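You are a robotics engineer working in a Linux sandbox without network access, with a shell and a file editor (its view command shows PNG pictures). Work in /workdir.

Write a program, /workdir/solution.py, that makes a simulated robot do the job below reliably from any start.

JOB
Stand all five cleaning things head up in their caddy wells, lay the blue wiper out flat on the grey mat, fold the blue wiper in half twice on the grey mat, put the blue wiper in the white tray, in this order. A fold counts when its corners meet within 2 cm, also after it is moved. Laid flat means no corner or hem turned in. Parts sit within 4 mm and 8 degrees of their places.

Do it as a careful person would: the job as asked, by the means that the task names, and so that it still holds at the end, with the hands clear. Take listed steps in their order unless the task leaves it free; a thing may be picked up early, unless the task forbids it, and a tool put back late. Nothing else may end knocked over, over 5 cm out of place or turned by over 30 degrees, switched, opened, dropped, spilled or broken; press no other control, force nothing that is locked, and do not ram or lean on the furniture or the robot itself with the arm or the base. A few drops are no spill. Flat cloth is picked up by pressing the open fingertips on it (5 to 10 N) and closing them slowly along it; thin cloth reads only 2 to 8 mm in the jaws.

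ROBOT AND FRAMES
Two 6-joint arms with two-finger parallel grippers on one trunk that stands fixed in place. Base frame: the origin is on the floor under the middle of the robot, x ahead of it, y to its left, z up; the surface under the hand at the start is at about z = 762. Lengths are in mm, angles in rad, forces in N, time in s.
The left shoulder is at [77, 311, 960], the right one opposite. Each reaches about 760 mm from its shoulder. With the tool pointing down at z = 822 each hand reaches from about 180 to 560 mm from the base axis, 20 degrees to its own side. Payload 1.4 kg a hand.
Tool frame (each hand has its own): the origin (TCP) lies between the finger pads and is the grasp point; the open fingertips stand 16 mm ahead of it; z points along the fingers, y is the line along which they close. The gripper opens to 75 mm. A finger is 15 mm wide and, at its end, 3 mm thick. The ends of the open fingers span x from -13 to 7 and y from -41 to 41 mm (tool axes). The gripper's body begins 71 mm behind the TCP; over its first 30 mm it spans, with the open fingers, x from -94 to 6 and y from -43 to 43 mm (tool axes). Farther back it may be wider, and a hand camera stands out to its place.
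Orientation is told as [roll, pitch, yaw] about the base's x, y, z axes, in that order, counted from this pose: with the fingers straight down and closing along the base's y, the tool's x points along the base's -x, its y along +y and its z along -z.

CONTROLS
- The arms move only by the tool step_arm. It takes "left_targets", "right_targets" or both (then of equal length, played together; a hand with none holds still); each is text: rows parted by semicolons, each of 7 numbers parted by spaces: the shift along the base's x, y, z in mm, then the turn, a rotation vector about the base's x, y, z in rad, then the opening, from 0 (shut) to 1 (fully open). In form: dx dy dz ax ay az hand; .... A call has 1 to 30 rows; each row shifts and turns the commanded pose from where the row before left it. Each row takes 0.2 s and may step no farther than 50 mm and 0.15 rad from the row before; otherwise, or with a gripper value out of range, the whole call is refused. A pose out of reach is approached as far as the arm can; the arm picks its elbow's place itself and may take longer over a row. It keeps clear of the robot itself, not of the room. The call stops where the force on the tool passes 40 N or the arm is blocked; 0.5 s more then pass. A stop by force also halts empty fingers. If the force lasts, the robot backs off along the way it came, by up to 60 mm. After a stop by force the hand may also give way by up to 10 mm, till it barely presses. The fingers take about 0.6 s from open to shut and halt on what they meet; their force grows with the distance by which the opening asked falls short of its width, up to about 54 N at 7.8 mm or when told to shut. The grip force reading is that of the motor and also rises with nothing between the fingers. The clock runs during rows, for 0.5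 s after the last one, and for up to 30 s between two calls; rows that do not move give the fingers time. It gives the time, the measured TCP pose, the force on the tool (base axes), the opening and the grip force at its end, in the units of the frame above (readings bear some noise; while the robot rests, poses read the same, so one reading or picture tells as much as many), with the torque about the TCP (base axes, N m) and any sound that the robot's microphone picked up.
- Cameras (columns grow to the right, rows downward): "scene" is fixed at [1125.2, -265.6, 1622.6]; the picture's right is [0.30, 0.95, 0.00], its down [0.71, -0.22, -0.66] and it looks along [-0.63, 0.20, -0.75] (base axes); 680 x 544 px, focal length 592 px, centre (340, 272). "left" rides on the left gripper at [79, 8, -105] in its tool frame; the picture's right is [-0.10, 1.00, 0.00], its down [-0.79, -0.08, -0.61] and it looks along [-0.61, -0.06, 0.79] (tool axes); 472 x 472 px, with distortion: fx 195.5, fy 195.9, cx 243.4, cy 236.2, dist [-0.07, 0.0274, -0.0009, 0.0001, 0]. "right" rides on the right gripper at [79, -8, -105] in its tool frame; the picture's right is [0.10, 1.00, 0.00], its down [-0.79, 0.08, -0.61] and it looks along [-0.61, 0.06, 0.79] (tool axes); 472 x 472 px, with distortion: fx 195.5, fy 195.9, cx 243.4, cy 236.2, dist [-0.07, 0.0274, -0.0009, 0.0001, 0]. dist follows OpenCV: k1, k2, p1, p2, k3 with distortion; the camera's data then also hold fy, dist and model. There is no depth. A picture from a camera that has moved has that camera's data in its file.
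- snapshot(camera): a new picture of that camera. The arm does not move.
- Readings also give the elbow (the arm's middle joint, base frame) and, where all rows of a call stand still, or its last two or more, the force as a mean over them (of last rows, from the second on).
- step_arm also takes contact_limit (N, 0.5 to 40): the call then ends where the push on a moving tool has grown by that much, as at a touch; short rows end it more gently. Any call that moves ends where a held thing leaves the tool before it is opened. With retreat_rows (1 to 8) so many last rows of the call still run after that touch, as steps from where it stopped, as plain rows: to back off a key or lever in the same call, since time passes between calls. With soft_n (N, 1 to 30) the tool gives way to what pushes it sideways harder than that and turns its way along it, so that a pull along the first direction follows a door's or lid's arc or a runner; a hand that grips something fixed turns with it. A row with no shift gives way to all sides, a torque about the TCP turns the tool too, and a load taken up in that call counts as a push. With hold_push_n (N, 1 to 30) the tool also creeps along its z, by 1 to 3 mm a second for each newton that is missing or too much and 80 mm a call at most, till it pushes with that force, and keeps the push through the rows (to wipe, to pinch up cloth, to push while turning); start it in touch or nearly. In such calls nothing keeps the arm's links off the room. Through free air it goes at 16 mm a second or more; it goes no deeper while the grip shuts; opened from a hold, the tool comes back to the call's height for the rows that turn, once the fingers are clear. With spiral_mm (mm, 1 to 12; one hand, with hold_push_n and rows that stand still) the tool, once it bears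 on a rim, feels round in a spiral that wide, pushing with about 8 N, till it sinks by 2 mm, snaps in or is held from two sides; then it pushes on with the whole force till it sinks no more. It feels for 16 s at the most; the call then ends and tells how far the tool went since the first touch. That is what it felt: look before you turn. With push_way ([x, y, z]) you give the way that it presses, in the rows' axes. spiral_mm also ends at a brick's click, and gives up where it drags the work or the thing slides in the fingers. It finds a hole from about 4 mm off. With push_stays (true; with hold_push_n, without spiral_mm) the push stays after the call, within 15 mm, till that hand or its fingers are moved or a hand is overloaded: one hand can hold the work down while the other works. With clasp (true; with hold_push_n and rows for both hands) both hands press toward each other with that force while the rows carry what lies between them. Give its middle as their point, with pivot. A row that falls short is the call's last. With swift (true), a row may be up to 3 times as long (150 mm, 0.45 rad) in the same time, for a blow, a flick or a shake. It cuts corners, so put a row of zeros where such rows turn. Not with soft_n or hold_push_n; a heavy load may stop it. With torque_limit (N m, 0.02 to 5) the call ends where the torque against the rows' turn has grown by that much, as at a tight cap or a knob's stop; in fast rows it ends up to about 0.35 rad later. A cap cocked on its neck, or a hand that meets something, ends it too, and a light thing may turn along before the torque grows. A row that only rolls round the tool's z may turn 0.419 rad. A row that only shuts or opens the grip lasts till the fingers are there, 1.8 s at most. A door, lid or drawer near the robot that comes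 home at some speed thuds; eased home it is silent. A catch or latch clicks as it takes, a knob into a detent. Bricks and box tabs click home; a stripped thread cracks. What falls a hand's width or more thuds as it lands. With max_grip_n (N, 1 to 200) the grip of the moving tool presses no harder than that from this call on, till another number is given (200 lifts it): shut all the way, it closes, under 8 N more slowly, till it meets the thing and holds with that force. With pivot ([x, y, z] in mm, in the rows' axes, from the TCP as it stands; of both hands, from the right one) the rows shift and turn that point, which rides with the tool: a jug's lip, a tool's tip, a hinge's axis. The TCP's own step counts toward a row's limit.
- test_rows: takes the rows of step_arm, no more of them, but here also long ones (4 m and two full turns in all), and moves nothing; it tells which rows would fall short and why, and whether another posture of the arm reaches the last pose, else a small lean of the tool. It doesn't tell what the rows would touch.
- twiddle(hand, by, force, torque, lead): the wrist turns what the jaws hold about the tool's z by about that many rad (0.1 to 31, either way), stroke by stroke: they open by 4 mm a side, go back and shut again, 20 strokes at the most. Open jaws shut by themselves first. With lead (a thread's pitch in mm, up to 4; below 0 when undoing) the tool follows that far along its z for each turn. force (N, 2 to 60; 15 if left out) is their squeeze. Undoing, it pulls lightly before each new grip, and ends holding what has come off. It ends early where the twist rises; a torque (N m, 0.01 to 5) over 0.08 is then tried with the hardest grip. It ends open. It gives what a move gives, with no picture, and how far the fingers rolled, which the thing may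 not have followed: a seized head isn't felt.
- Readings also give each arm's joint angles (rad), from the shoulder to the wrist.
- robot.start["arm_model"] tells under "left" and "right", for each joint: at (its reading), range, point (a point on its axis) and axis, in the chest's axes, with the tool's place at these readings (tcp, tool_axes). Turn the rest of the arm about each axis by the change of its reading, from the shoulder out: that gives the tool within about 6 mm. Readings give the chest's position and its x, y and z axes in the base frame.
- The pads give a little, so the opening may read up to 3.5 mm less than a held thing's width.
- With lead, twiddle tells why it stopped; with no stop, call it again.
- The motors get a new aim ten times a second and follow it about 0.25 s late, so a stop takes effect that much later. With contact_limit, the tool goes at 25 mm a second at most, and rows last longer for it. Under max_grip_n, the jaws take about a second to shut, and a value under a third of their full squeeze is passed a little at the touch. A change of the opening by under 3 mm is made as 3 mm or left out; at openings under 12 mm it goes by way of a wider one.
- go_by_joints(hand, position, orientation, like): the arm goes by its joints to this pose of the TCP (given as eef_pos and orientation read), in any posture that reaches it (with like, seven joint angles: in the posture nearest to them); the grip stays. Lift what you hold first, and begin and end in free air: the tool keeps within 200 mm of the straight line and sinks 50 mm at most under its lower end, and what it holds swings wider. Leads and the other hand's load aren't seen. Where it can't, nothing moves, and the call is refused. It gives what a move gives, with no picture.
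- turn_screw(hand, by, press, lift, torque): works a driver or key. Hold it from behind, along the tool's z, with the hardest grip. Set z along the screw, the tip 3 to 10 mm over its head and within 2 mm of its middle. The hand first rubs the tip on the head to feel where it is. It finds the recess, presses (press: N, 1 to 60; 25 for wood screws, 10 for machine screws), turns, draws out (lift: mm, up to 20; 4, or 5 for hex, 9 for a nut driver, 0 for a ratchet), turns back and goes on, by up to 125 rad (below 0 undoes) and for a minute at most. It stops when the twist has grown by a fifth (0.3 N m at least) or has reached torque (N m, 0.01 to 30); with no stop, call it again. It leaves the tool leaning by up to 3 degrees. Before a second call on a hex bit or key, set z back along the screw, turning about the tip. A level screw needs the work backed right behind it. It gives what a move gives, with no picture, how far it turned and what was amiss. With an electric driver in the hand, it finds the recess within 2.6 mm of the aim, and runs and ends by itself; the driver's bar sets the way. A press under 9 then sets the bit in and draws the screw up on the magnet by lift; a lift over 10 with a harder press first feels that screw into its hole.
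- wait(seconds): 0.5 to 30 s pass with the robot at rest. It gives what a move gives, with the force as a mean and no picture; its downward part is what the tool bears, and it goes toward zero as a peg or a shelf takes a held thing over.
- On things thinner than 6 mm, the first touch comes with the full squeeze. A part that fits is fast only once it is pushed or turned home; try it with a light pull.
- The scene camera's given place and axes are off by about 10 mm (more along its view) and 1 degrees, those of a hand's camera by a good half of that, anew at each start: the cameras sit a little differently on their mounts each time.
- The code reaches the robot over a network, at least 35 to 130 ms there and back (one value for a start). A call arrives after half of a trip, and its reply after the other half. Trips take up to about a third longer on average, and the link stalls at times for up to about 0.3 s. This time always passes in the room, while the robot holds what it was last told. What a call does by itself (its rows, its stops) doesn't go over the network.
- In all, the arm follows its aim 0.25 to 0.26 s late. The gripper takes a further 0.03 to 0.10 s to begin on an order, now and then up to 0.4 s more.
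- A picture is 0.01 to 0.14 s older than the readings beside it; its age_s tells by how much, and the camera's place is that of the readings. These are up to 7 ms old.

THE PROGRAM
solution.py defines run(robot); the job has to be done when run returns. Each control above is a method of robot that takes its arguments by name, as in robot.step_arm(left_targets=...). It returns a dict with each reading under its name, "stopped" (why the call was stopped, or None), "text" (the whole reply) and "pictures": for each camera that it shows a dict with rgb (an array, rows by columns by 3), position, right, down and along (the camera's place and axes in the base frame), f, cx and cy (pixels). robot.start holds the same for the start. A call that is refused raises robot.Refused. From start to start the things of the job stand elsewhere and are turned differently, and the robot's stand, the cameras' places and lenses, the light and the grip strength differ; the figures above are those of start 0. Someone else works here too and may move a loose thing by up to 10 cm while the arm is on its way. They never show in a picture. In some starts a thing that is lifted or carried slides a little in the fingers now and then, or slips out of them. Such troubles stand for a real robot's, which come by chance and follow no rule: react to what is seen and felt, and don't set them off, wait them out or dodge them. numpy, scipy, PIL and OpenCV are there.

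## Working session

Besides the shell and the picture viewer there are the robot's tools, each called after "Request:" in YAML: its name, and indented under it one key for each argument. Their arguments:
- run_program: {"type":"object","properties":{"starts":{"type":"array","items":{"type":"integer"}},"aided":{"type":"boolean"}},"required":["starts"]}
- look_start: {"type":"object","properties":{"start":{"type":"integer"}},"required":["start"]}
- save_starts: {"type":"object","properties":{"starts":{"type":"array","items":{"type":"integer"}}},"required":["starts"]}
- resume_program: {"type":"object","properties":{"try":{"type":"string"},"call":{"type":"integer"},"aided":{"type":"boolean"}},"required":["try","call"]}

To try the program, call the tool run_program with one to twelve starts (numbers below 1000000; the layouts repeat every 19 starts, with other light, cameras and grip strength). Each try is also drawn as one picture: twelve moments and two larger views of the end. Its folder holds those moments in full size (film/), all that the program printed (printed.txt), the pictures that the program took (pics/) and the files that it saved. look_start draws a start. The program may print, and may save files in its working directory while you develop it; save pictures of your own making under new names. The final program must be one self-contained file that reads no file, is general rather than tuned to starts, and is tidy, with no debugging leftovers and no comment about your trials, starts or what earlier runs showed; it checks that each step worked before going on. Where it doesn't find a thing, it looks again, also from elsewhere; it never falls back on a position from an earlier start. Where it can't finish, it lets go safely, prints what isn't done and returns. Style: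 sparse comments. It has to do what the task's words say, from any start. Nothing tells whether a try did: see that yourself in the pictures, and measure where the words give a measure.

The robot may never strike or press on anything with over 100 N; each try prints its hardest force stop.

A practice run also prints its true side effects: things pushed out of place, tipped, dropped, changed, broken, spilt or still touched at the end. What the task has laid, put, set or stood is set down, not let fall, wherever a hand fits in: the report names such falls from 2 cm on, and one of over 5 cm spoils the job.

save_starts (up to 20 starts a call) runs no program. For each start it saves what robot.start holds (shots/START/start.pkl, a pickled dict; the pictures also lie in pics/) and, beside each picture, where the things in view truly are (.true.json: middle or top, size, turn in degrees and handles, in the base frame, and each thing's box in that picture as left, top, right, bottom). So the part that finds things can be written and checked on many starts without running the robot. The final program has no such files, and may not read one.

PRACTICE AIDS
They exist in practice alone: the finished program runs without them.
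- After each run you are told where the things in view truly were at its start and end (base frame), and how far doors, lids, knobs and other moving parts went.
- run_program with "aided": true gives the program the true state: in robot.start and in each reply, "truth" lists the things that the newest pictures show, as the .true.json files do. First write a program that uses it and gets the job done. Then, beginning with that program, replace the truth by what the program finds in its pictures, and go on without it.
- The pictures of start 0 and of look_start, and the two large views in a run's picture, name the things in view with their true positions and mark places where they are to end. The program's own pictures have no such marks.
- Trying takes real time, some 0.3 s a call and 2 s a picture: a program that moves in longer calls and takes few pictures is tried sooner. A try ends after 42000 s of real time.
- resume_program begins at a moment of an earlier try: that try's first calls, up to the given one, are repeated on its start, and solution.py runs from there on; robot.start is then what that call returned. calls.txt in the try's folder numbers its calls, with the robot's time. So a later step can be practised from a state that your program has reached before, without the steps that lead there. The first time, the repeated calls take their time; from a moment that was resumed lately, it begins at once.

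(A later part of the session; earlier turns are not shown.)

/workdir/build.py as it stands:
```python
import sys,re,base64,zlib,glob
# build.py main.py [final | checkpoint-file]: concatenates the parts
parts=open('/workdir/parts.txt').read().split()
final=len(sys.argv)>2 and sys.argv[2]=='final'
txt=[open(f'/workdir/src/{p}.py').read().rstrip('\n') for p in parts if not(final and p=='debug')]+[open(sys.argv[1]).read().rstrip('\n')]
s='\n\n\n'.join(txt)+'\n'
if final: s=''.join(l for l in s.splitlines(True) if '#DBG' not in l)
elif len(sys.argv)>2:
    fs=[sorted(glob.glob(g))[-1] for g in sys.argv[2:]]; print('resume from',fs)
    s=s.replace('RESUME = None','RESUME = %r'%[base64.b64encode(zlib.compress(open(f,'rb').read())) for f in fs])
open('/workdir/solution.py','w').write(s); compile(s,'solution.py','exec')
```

Request:
run_program:
  starts: [77,78,79,80,81,82,84,86,88,89,91,94]
  aided: true

```text
start 77: the program ran to its end; ended at 455 s after 265 calls; force stops 0; side effects: none; picture: runs/117_start77/film.png
truly, at the start (base frame, mm): cleaning caddy middle [528.0, 207.0, 779.0], turned 106.0 degrees; alcohol dispenser middle [410.0, 150.0, 806.0], turned -85.0 degrees; swab tube middle [412.0, 240.0, 803.0], turned -127.0 degrees; flux pen middle [236.0, 288.0, 767.0], turned 164.0 degrees; board brush middle [334.0, 226.0, 776.0], turned 0.0 degrees; cleaning gel bottle middle [347.0, 129.0, 804.0], turned -113.0 degrees; blue wiper middle [314.0, -441.0, 784.0], its own corners [[269.0, -379.0, 762.0], [291.0, -492.0, 772.0], [319.0, -508.0, 761.0], [362.0, -343.0, 761.0]], 23% lying open; grey mat top [455.0, -100.0, 762.0], turned -90.0 degrees; wiper tray top [635.0, -425.0, 764.0], turned -83.0 degrees; white tray middle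 [635.0, -425.0, 772.0], turned -83.0 degrees
truly, at the end (base frame, mm): cleaning caddy middle [525.0, 207.0, 779.0], turned 105.0 degrees; alcohol dispenser middle [544.0, 134.0, 814.0], turned -68.0 degrees; swab tube middle [531.0, 184.0, 810.0], turned 158.0 degrees; flux pen middle [575.0, 232.0, 792.0], turned 63.0 degrees; board brush middle [513.0, 254.0, 831.0], turned 105.0 degrees; cleaning gel bottle middle [504.0, 290.0, 810.0], turned -157.0 degrees; blue wiper middle [314.0, -441.0, 784.0], its own corners [[269.0, -379.0, 762.0], [291.0, -492.0, 772.0], [319.0, -508.0, 761.0], [362.0, -343.0, 761.0]], 23% lying open; grey mat top [455.0, -100.0, 762.0], turned -90.0 degrees; wiper tray top [635.0, -425.0, 764.0], turned -83.0 degrees
Stopped: not in the caddy: flux pen.
Not done: standing the cleaning things in their wells; laying the blue wiper out flat; the first fold; the second fold; putting the blue wiper in the tray.

start 78: the program ran to its end; ended at 1226 s after 673 calls; force stops 0; side effects: none; picture: runs/117_start78/film.png
truly, at the start (base frame, mm): cleaning caddy middle [510.0, 219.0, 779.0], turned 111.0 degrees; alcohol dispenser middle [398.0, 198.0, 806.0], turned 71.0 degrees; swab tube middle [389.0, 267.0, 803.0], turned -8.0 degrees; flux pen middle [243.0, 273.0, 777.0], turned -3.0 degrees; board brush middle [286.0, 276.0, 776.0], turned 0.0 degrees; cleaning gel bottle middle [275.0, 395.0, 804.0], turned 142.0 degrees; blue wiper middle [301.0, -392.0, 778.0], its own corners [[234.0, -342.0, 761.0], [266.0, -470.0, 788.0], [317.0, -462.0, 772.0], [351.0, -276.0, 761.0]], 30% lying open; grey mat top [405.0, -50.0, 762.0], turned -90.0 degrees; wiper tray top [571.0, -380.0, 764.0],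 turned -95.0 degrees; white tray middle [571.0, -380.0, 772.0], turned -95.0 degrees; white plastic bag middle [631.0, 561.0, 788.0]
truly, at the end (base frame, mm): cleaning caddy middle [509.0, 219.0, 779.0], turned 112.0 degrees; alcohol dispenser middle [537.0, 150.0, 814.0], turned 15.0 degrees; swab tube middle [518.0, 197.0, 810.0], turned -121.0 degrees; flux pen middle [504.0, 233.0, 827.0], turned 79.0 degrees; board brush middle [491.0, 265.0, 831.0], turned 112.0 degrees; cleaning gel bottle middle [478.0, 299.0, 810.0], turned 132.0 degrees; blue wiper middle [569.0, -376.0, 768.0], its own corners [[632.0, -292.0, 766.0], [628.0, -328.0, 784.0], [633.0, -306.0, 773.0], [633.0, -295.0, 774.0]], 27% lying open; grey mat top [405.0, -50.0, 762.0], turned -90.0 degrees; wiper tray top [571.0, -380.0, 764.0], turned -95.0 degrees; white tray middle [571.0, -380.0, 772.0], turned -95.0 degrees
The job is done.

start 79: the program ran to its end; ended at 1484 s after 880 calls; force stops 0; side effects: none; picture: runs/117_start79/film.png
truly, at the start (base frame, mm): cleaning caddy middle [514.0, 508.0, 778.0], turned 103.0 degrees; alcohol dispenser middle [524.0, 282.0, 806.0], turned -141.0 degrees; swab tube middle [413.0, 513.0, 803.0], turned -1.0 degrees; flux pen middle [347.0, 408.0, 767.0], turned 15.0 degrees; board brush middle [293.0, 379.0, 776.0], turned 3.0 degrees; cleaning gel bottle middle [409.0, 344.0, 804.0], turned 85.0 degrees; blue wiper middle [289.0, -260.0, 779.0], its own corners [[230.0, -208.0, 761.0], [260.0, -343.0, 761.0], [331.0, -325.0, 774.0], [337.0, -153.0, 761.0]], 27% lying open; grey mat top [405.0, 50.0, 762.0], turned -90.0 degrees; wiper tray top [628.0, -277.0, 764.0], turned -88.0 degrees
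truly, at the end (base frame, mm): cleaning caddy middle [512.0, 508.0, 778.0], turned 104.0 degrees; alcohol dispenser middle [530.0, 434.0, 812.0], turned -142.0 degrees; swab tube middle [519.0, 485.0, 809.0], turned -32.0 degrees; flux pen middle [510.0, 522.0, 826.0], turned 100.0 degrees; board brush middle [500.0, 554.0, 830.0], turned 104.0 degrees; cleaning gel bottle middle [491.0, 592.0, 810.0], turned 8.0 degrees; blue wiper middle [641.0, -281.0, 767.0], its own corners [[706.0, -203.0, 772.0], [703.0, -208.0, 774.0], [709.0, -209.0, 766.0], [708.0, -215.0, 771.0]], 26% lying open; grey mat top [405.0, 50.0, 762.0], turned -90.0 degrees; wiper tray top [628.0, -277.0, 764.0], turned -88.0 degrees; white tray middle [628.0, -277.0, 772.0], turned -88.0 degrees
The job is done.

start 80: the program ran to its end; ended at 784 s after 448 calls; force stops 0; side effects: none; picture: runs/117_start80/film.png
truly, at the start (base frame, mm): cleaning caddy middle [582.0, 373.0, 778.0], turned -88.0 degrees; alcohol dispenser middle [486.0, 301.0, 806.0], turned -71.0 degrees; swab tube middle [470.0, 513.0, 803.0], turned -132.0 degrees; flux pen middle [312.0, 366.0, 767.0], turned -5.0 degrees; board brush middle [386.0, 376.0, 776.0], turned 0.0 degrees; cleaning gel bottle middle [720.0, 378.0, 804.0], turned -149.0 degrees; blue wiper middle [402.0, -250.0, 780.0], its own corners [[353.0, -205.0, 762.0], [352.0, -314.0, 782.0], [437.0, -320.0, 772.0], [475.0, -178.0, 761.0]], 25% lying open; grey mat top [505.0, 50.0, 762.0], turned -90.0 degrees; wiper tray top [668.0, -266.0, 764.0], turned -86.0 degrees
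truly, at the end (base frame, mm): cleaning caddy middle [578.0, 374.0, 778.0], turned -87.0 degrees; alcohol dispenser middle [573.0, 449.0, 812.0], turned -27.0 degrees; swab tube middle [576.0, 397.0, 809.0], turned -17.0 degrees; flux pen middle [578.0, 360.0, 826.0], turned 89.0 degrees; board brush middle [581.0, 325.0, 830.0], turned 91.0 degrees; cleaning gel bottle middle [583.0, 288.0, 810.0], turned -146.0 degrees; blue wiper middle [668.0, -301.0, 768.0], its own corners [[729.0, -230.0, 765.0], [728.0, -231.0, 766.0], [728.0, -221.0, 767.0], [726.0, -220.0, 767.0]], 26% lying open; grey mat top [505.0, 50.0, 762.0], turned -90.0 degrees; wiper tray top [668.0, -267.0, 764.0], turned -86.0 degrees
Stopped: the blue wiper could not be laid flat.
Not done: laying the blue wiper out flat; the first fold; the second fold; putting the blue wiper in the tray.

start 81: the program ran to its end; ended at 1358 s after 717 calls; force stops 0; side effects: none; picture: runs/117_start81/film.png
truly, at the start (base frame, mm): cleaning caddy middle [617.0, 363.0, 778.0], turned 118.0 degrees; alcohol dispenser middle [532.0, 200.0, 808.0], turned 84.0 degrees; swab tube middle [348.0, 455.0, 803.0], turned -98.0 degrees; flux pen middle [433.0, 408.0, 767.0], turned 12.0 degrees; board brush middle [386.0, 326.0, 776.0], turned 0.0 degrees; cleaning gel bottle middle [488.0, 325.0, 804.0], turned 19.0 degrees; blue wiper middle [406.0, -305.0, 781.0], its own corners [[349.0, -243.0, 763.0], [373.0, -376.0, 776.0], [420.0, -378.0, 782.0], [451.0, -212.0, 761.0]], 26% lying open; grey mat top [505.0, 0.0, 762.0], turned -90.0 degrees; wiper tray top [650.0, -325.0, 764.0], turned -90.0 degrees; white tray middle [650.0, -325.0, 772.0], turned -90.0 degrees
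truly, at the end (base frame, mm): cleaning caddy middle [617.0, 363.0, 778.0], turned 118.0 degrees; alcohol dispenser middle [652.0, 296.0, 812.0], turned 144.0 degrees; swab tube middle [628.0, 341.0, 809.0], turned -114.0 degrees; flux pen middle [610.0, 375.0, 826.0], turned -35.0 degrees; board brush middle [594.0, 406.0, 830.0], turned 118.0 degrees; cleaning gel bottle middle [577.0, 439.0, 810.0], turned 37.0 degrees; blue wiper middle [363.0, 13.0, 767.0], its own corners [[411.0, 178.0, 763.0], [424.0, 138.0, 763.0], [399.0, -95.0, 763.0], [463.0, -88.0, 774.0]], 50% lying open; grey mat top [505.0, 0.0, 762.0], turned -90.0 degrees; wiper tray top [650.0, -325.0, 764.0], turned -90.0 degrees; white tray middle [650.0, -325.0, 772.0], turned -90.0 degrees
Not done: laying the blue wiper out flat; the first fold; the second fold; putting the blue wiper in the tray.

start 82: the program ran to its end; ended at 1363 s after 786 calls; force stops 0; side effects: none; picture: runs/117_start82/film.png
truly, at the start (base frame, mm): cleaning caddy middle [584.0, 328.0, 778.0], turned 80.0 degrees; alcohol dispenser middle [381.0, 247.0, 806.0], turned -101.0 degrees; swab tube middle [445.0, 327.0, 803.0], turned 67.0 degrees; flux pen middle [197.0, 372.0, 768.0], turned -179.0 degrees; board brush middle [283.0, 325.0, 776.0], turned -1.0 degrees; cleaning gel bottle middle [290.0, 440.0, 804.0], turned 176.0 degrees; blue wiper middle [300.0, -296.0, 782.0], its own corners [[245.0, -243.0, 761.0], [271.0, -364.0, 768.0], [300.0, -360.0, 782.0], [360.0, -226.0, 760.0]], 27% lying open; grey mat top [405.0, 0.0, 762.0], turned -90.0 degrees; wiper tray top [564.0, -329.0, 764.0], turned -85.0 degrees
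truly, at the end (base frame, mm): cleaning caddy middle [576.0, 331.0, 778.0], turned 83.0 degrees; alcohol dispenser middle [566.0, 256.0, 812.0], turned 87.0 degrees; swab tube middle [573.0, 308.0, 809.0], turned -30.0 degrees; flux pen middle [577.0, 346.0, 826.0], turned -153.0 degrees; board brush middle [581.0, 379.0, 830.0], turned 83.0 degrees; cleaning gel bottle middle [587.0, 417.0, 810.0], turned 109.0 degrees; blue wiper middle [304.0, -40.0, 770.0], its own corners [[322.0, -213.0, 761.0], [301.0, 70.0, 763.0], [362.0, 136.0, 763.0], [337.0, -24.0, 764.0]], 36% lying open; grey mat top [405.0, 0.0, 762.0], turned -90.0 degrees; wiper tray top [564.0, -330.0, 764.0], turned -85.0 degrees; white tray middle [564.0, -330.0, 772.0], turned -85.0 degrees
Not done: laying the blue wiper out flat; the first fold; the second fold; putting the blue wiper in the tray.

start 84: the program ran to its end; ended at 1388 s after 813 calls; force stops 0; side effects: none; picture: runs/117_start84/film.png
truly, at the start (base frame, mm): cleaning caddy middle [611.0, 398.0, 778.0], turned -58.0 degrees; alcohol dispenser middle [416.0, 303.0, 806.0], turned -81.0 degrees; swab tube middle [417.0, 563.0, 803.0], turned -175.0 degrees; flux pen middle [265.0, 374.0, 767.0], turned 3.0 degrees; board brush middle [339.0, 380.0, 776.0], turned 4.0 degrees; cleaning gel bottle middle [345.0, 492.0, 804.0], turned 33.0 degrees; blue wiper middle [346.0, -326.0, 778.0], its own corners [[289.0, -260.0, 761.0], [323.0, -385.0, 763.0], [345.0, -394.0, 788.0], [391.0, -211.0, 761.0]], 28% lying open; grey mat top [455.0, 50.0, 762.0], turned -90.0 degrees; wiper tray top [631.0, -288.0, 764.0], turned -89.0 degrees
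truly, at the end (base frame, mm): cleaning caddy middle [610.0, 397.0, 778.0], turned -58.0 degrees; alcohol dispenser middle [569.0, 462.0, 812.0], turned -109.0 degrees; swab tube middle [598.0, 417.0, 809.0], turned 172.0 degrees; flux pen middle [618.0, 386.0, 826.0], turned 44.0 degrees; board brush middle [636.0, 357.0, 830.0], turned 122.0 degrees; cleaning gel bottle middle [656.0, 325.0, 810.0], turned 5.0 degrees; blue wiper middle [330.0, 5.0, 767.0], its own corners [[350.0, -140.0, 763.0], [283.0, 123.0, 763.0], [353.0, 185.0, 763.0], [424.0, -32.0, 763.0]], 42% lying open; grey mat top [455.0, 50.0, 762.0], turned -90.0 degrees; wiper tray top [631.0, -288.0, 764.0], turned -89.0 degrees; white tray middle [631.0, -288.0, 772.0], turned -89.0 degrees
Not done: laying the blue wiper out flat; the first fold; the second fold; putting the blue wiper in the tray.

start 86: the program ran to its end; ended at 1165 s after 649 calls; force stops 0; side effects: none; picture: runs/117_start86/film.png
truly, at the start (base frame, mm): cleaning caddy middle [661.0, 266.0, 779.0], turned 94.0 degrees; alcohol dispenser middle [456.0, 257.0, 806.0], turned -16.0 degrees; swab tube middle [484.0, 482.0, 803.0], turned 68.0 degrees; flux pen middle [294.0, 332.0, 777.0], turned 0.0 degrees; board brush middle [344.0, 331.0, 776.0], turned 5.0 degrees; cleaning gel bottle middle [520.0, 406.0, 804.0], turned 41.0 degrees; blue wiper middle [315.0, -343.0, 777.0], its own corners [[275.0, -294.0, 761.0], [264.0, -423.0, 761.0], [301.0, -407.0, 786.0], [389.0, -263.0, 761.0]], 28% lying open; grey mat top [455.0, 0.0, 762.0], turned -90.0 degrees; wiper tray top [613.0, -331.0, 764.0], turned -87.0 degrees; white tray middle [613.0, -331.0, 772.0], turned -87.0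 degrees
truly, at the end (base frame, mm): cleaning caddy middle [654.0, 266.0, 779.0], turned 91.0 degrees; alcohol dispenser middle [655.0, 190.0, 814.0], turned 48.0 degrees; swab tube middle [654.0, 243.0, 811.0], turned 46.0 degrees; flux pen middle [654.0, 281.0, 827.0], turned -47.0 degrees; board brush middle [653.0, 315.0, 831.0], turned 91.0 degrees; cleaning gel bottle middle [652.0, 353.0, 810.0], turned -48.0 degrees; blue wiper middle [606.0, -336.0, 769.0], its own corners [[674.0, -263.0, 765.0], [676.0, -263.0, 766.0], [670.0, -263.0, 767.0], [667.0, -271.0, 768.0]], 25% lying open; grey mat top [455.0, 0.0, 762.0], turned -90.0 degrees; wiper tray top [613.0, -331.0, 764.0], turned -87.0 degrees; white tray middle [613.0, -331.0, 772.0], turned -87.0 degrees
The job is done.

start 88: the program ran to its end; ended at 1411 s after 759 calls; force stops 0; side effects: none; picture: runs/117_start88/film.png
truly, at the start (base frame, mm): cleaning caddy middle [523.0, 305.0, 778.0], turned 11.0 degrees; alcohol dispenser middle [367.0, 309.0, 806.0], turned -94.0 degrees; swab tube middle [335.0, 511.0, 803.0], turned 27.0 degrees; flux pen middle [207.0, 398.0, 767.0], turned 1.0 degrees; board brush middle [283.0, 380.0, 776.0], turned 1.0 degrees; cleaning gel bottle middle [512.0, 434.0, 804.0], turned -21.0 degrees; blue wiper middle [291.0, -291.0, 780.0], its own corners [[228.0, -257.0, 761.0], [277.0, -384.0, 767.0], [318.0, -355.0, 779.0], [305.0, -166.0, 761.0]], 27% lying open; grey mat top [405.0, 50.0, 762.0], turned -90.0 degrees; wiper tray top [582.0, -269.0, 764.0], turned -82.0 degrees; white tray middle [582.0, -269.0, 772.0], turned -82.0 degrees
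truly, at the end (base frame, mm): cleaning caddy middle [523.0, 305.0, 778.0], turned 11.0 degrees; alcohol dispenser middle [447.0, 290.0, 812.0], turned 8.0 degrees; swab tube middle [498.0, 301.0, 809.0], turned -52.0 degrees; flux pen middle [536.0, 308.0, 826.0], turned 23.0 degrees; board brush middle [569.0, 315.0, 830.0], turned 14.0 degrees; cleaning gel bottle middle [606.0, 323.0, 810.0], turned 33.0 degrees; blue wiper middle [570.0, -304.0, 768.0], its own corners [[618.0, -212.0, 765.0], [620.0, -225.0, 766.0], [617.0, -221.0, 765.0], [614.0, -222.0, 767.0]], 26% lying open; grey mat top [405.0, 50.0, 762.0], turned -90.0 degrees; wiper tray top [582.0, -269.0, 764.0], turned -82.0 degrees; white tray middle [582.0, -269.0, 772.0], turned -82.0 degrees
The job is done.

start 89: the program ran to its end; ended at 1208 s after 705 calls; force stops 0; side effects: none; picture: runs/117_start89/film.png
truly, at the start (base frame, mm): cleaning caddy middle [657.0, 316.0, 778.0], turned -65.0 degrees; alcohol dispenser middle [515.0, 245.0, 806.0], turned -79.0 degrees; swab tube middle [537.0, 345.0, 803.0], turned 89.0 degrees; flux pen middle [469.0, 361.0, 767.0], turned -5.0 degrees; board brush middle [380.0, 331.0, 776.0], turned -2.0 degrees; cleaning gel bottle middle [382.0, 481.0, 804.0], turned 139.0 degrees; blue wiper middle [385.0, -301.0, 778.0], its own corners [[336.0, -234.0, 761.0], [346.0, -344.0, 770.0], [442.0, -408.0, 760.0], [436.0, -193.0, 763.0]], 35% lying open; grey mat top [505.0, 0.0, 762.0], turned -90.0 degrees; wiper tray top [699.0, -325.0, 764.0], turned -97.0 degrees
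truly, at the end (base frame, mm): cleaning caddy middle [655.0, 316.0, 778.0], turned -64.0 degrees; alcohol dispenser middle [621.0, 384.0, 812.0], turned -83.0 degrees; swab tube middle [645.0, 338.0, 809.0], turned 39.0 degrees; flux pen middle [661.0, 303.0, 826.0], turned 51.0 degrees; board brush middle [676.0, 271.0, 830.0], turned 116.0 degrees; cleaning gel bottle middle [693.0, 238.0, 810.0], turned 30.0 degrees; blue wiper middle [700.0, -306.0, 767.0], its own corners [[772.0, -238.0, 765.0], [768.0, -242.0, 766.0], [785.0, -253.0, 765.0], [785.0, -254.0, 770.0]], 27% lying open; grey mat top [505.0, 0.0, 762.0], turned -90.0 degrees; wiper tray top [699.0, -325.0, 764.0], turned -97.0 degrees; white tray middle [699.0, -325.0, 772.0], turned -97.0 degrees
The job is done.

start 91: the program ran to its end; ended at 672 s after 383 calls; force stops 0; side effects: none; picture: runs/117_start91/film.png
truly, at the start (base frame, mm): cleaning caddy middle [617.0, 395.0, 778.0], turned 130.0 degrees; alcohol dispenser middle [475.0, 301.0, 806.0], turned 15.0 degrees; swab tube middle [408.0, 381.0, 803.0], turned -45.0 degrees; flux pen middle [239.0, 391.0, 768.0], turned -177.0 degrees; board brush middle [336.0, 375.0, 776.0], turned 0.0 degrees; cleaning gel bottle middle [382.0, 292.0, 804.0], turned -23.0 degrees; blue wiper middle [341.0, -325.0, 781.0], its own corners [[267.0, -278.0, 763.0], [291.0, -400.0, 771.0], [373.0, -373.0, 772.0], [370.0, -211.0, 761.0]], 28% lying open; grey mat top [455.0, 50.0, 762.0], turned -90.0 degrees; wiper tray top [669.0, -261.0, 764.0], turned -88.0 degrees
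truly, at the end (base frame, mm): cleaning caddy middle [612.0, 392.0, 778.0], turned 128.0 degrees; alcohol dispenser middle [659.0, 332.0, 812.0], turned 99.0 degrees; swab tube middle [625.0, 373.0, 809.0], turned -40.0 degrees; flux pen middle [602.0, 403.0, 826.0], turned -153.0 degrees; board brush middle [582.0, 430.0, 830.0], turned 128.0 degrees; cleaning gel bottle middle [558.0, 460.0, 810.0], turned 35.0 degrees; blue wiper middle [670.0, -249.0, 767.0], its own corners [[741.0, -180.0, 765.0], [741.0, -180.0, 766.0], [739.0, -176.0, 766.0], [733.0, -178.0, 768.0]], 26% lying open; grey mat top [455.0, 50.0, 762.0], turned -90.0 degrees; wiper tray top [669.0, -261.0, 764.0], turned -88.0 degrees
Stopped: the blue wiper could not be laid flat.
Not done: laying the blue wiper out flat; the first fold; the second fold; putting the blue wiper in the tray.

start 94: the program ran to its end; ended at 1446 s after 759 calls; force stops 0; side effects: none; picture: runs/117_start94/film.png
truly, at the start (base frame, mm): cleaning caddy middle [602.0, 141.0, 778.0], turned 5.0 degrees; alcohol dispenser middle [447.0, 157.0, 806.0], turned -103.0 degrees; swab tube middle [250.0, 204.0, 803.0], turned 105.0 degrees; flux pen middle [294.0, 232.0, 777.0], turned 0.0 degrees; board brush middle [336.0, 225.0, 776.0], turned 0.0 degrees; cleaning gel bottle middle [555.0, 218.0, 804.0], turned -17.0 degrees; blue wiper middle [324.0, -412.0, 777.0], its own corners [[278.0, -359.0, 761.0], [263.0, -479.0, 793.0], [315.0, -481.0, 766.0], [412.0, -351.0, 761.0]], 29% lying open; grey mat top [455.0, -100.0, 762.0], turned -90.0 degrees; wiper tray top [618.0, -421.0, 764.0], turned -95.0 degrees; white tray middle [618.0, -421.0, 772.0], turned -95.0 degrees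; white plastic bag middle [681.0, 510.0, 788.0]
truly, at the end (base frame, mm): cleaning caddy middle [601.0, 141.0, 778.0], turned 5.0 degrees; alcohol dispenser middle [524.0, 134.0, 812.0], turned -7.0 degrees; swab tube middle [577.0, 139.0, 809.0], turned -162.0 degrees; flux pen middle [615.0, 143.0, 826.0], turned 55.0 degrees; board brush middle [648.0, 146.0, 830.0], turned 6.0 degrees; cleaning gel bottle middle [687.0, 149.0, 810.0], turned 3.0 degrees; blue wiper middle [418.0, -175.0, 777.0], its own corners [[336.0, -171.0, 773.0], [470.0, -223.0, 763.0], [376.0, -151.0, 771.0], [484.0, -92.0, 765.0]], 30% lying open; grey mat top [455.0, -100.0, 762.0], turned -90.0 degrees; wiper tray top [618.0, -421.0, 764.0], turned -95.0 degrees; white tray middle [618.0, -421.0, 772.0], turned -95.0 degrees
Not done: laying the blue wiper out flat; the first fold; the second fold; putting the blue wiper in the tray.
```

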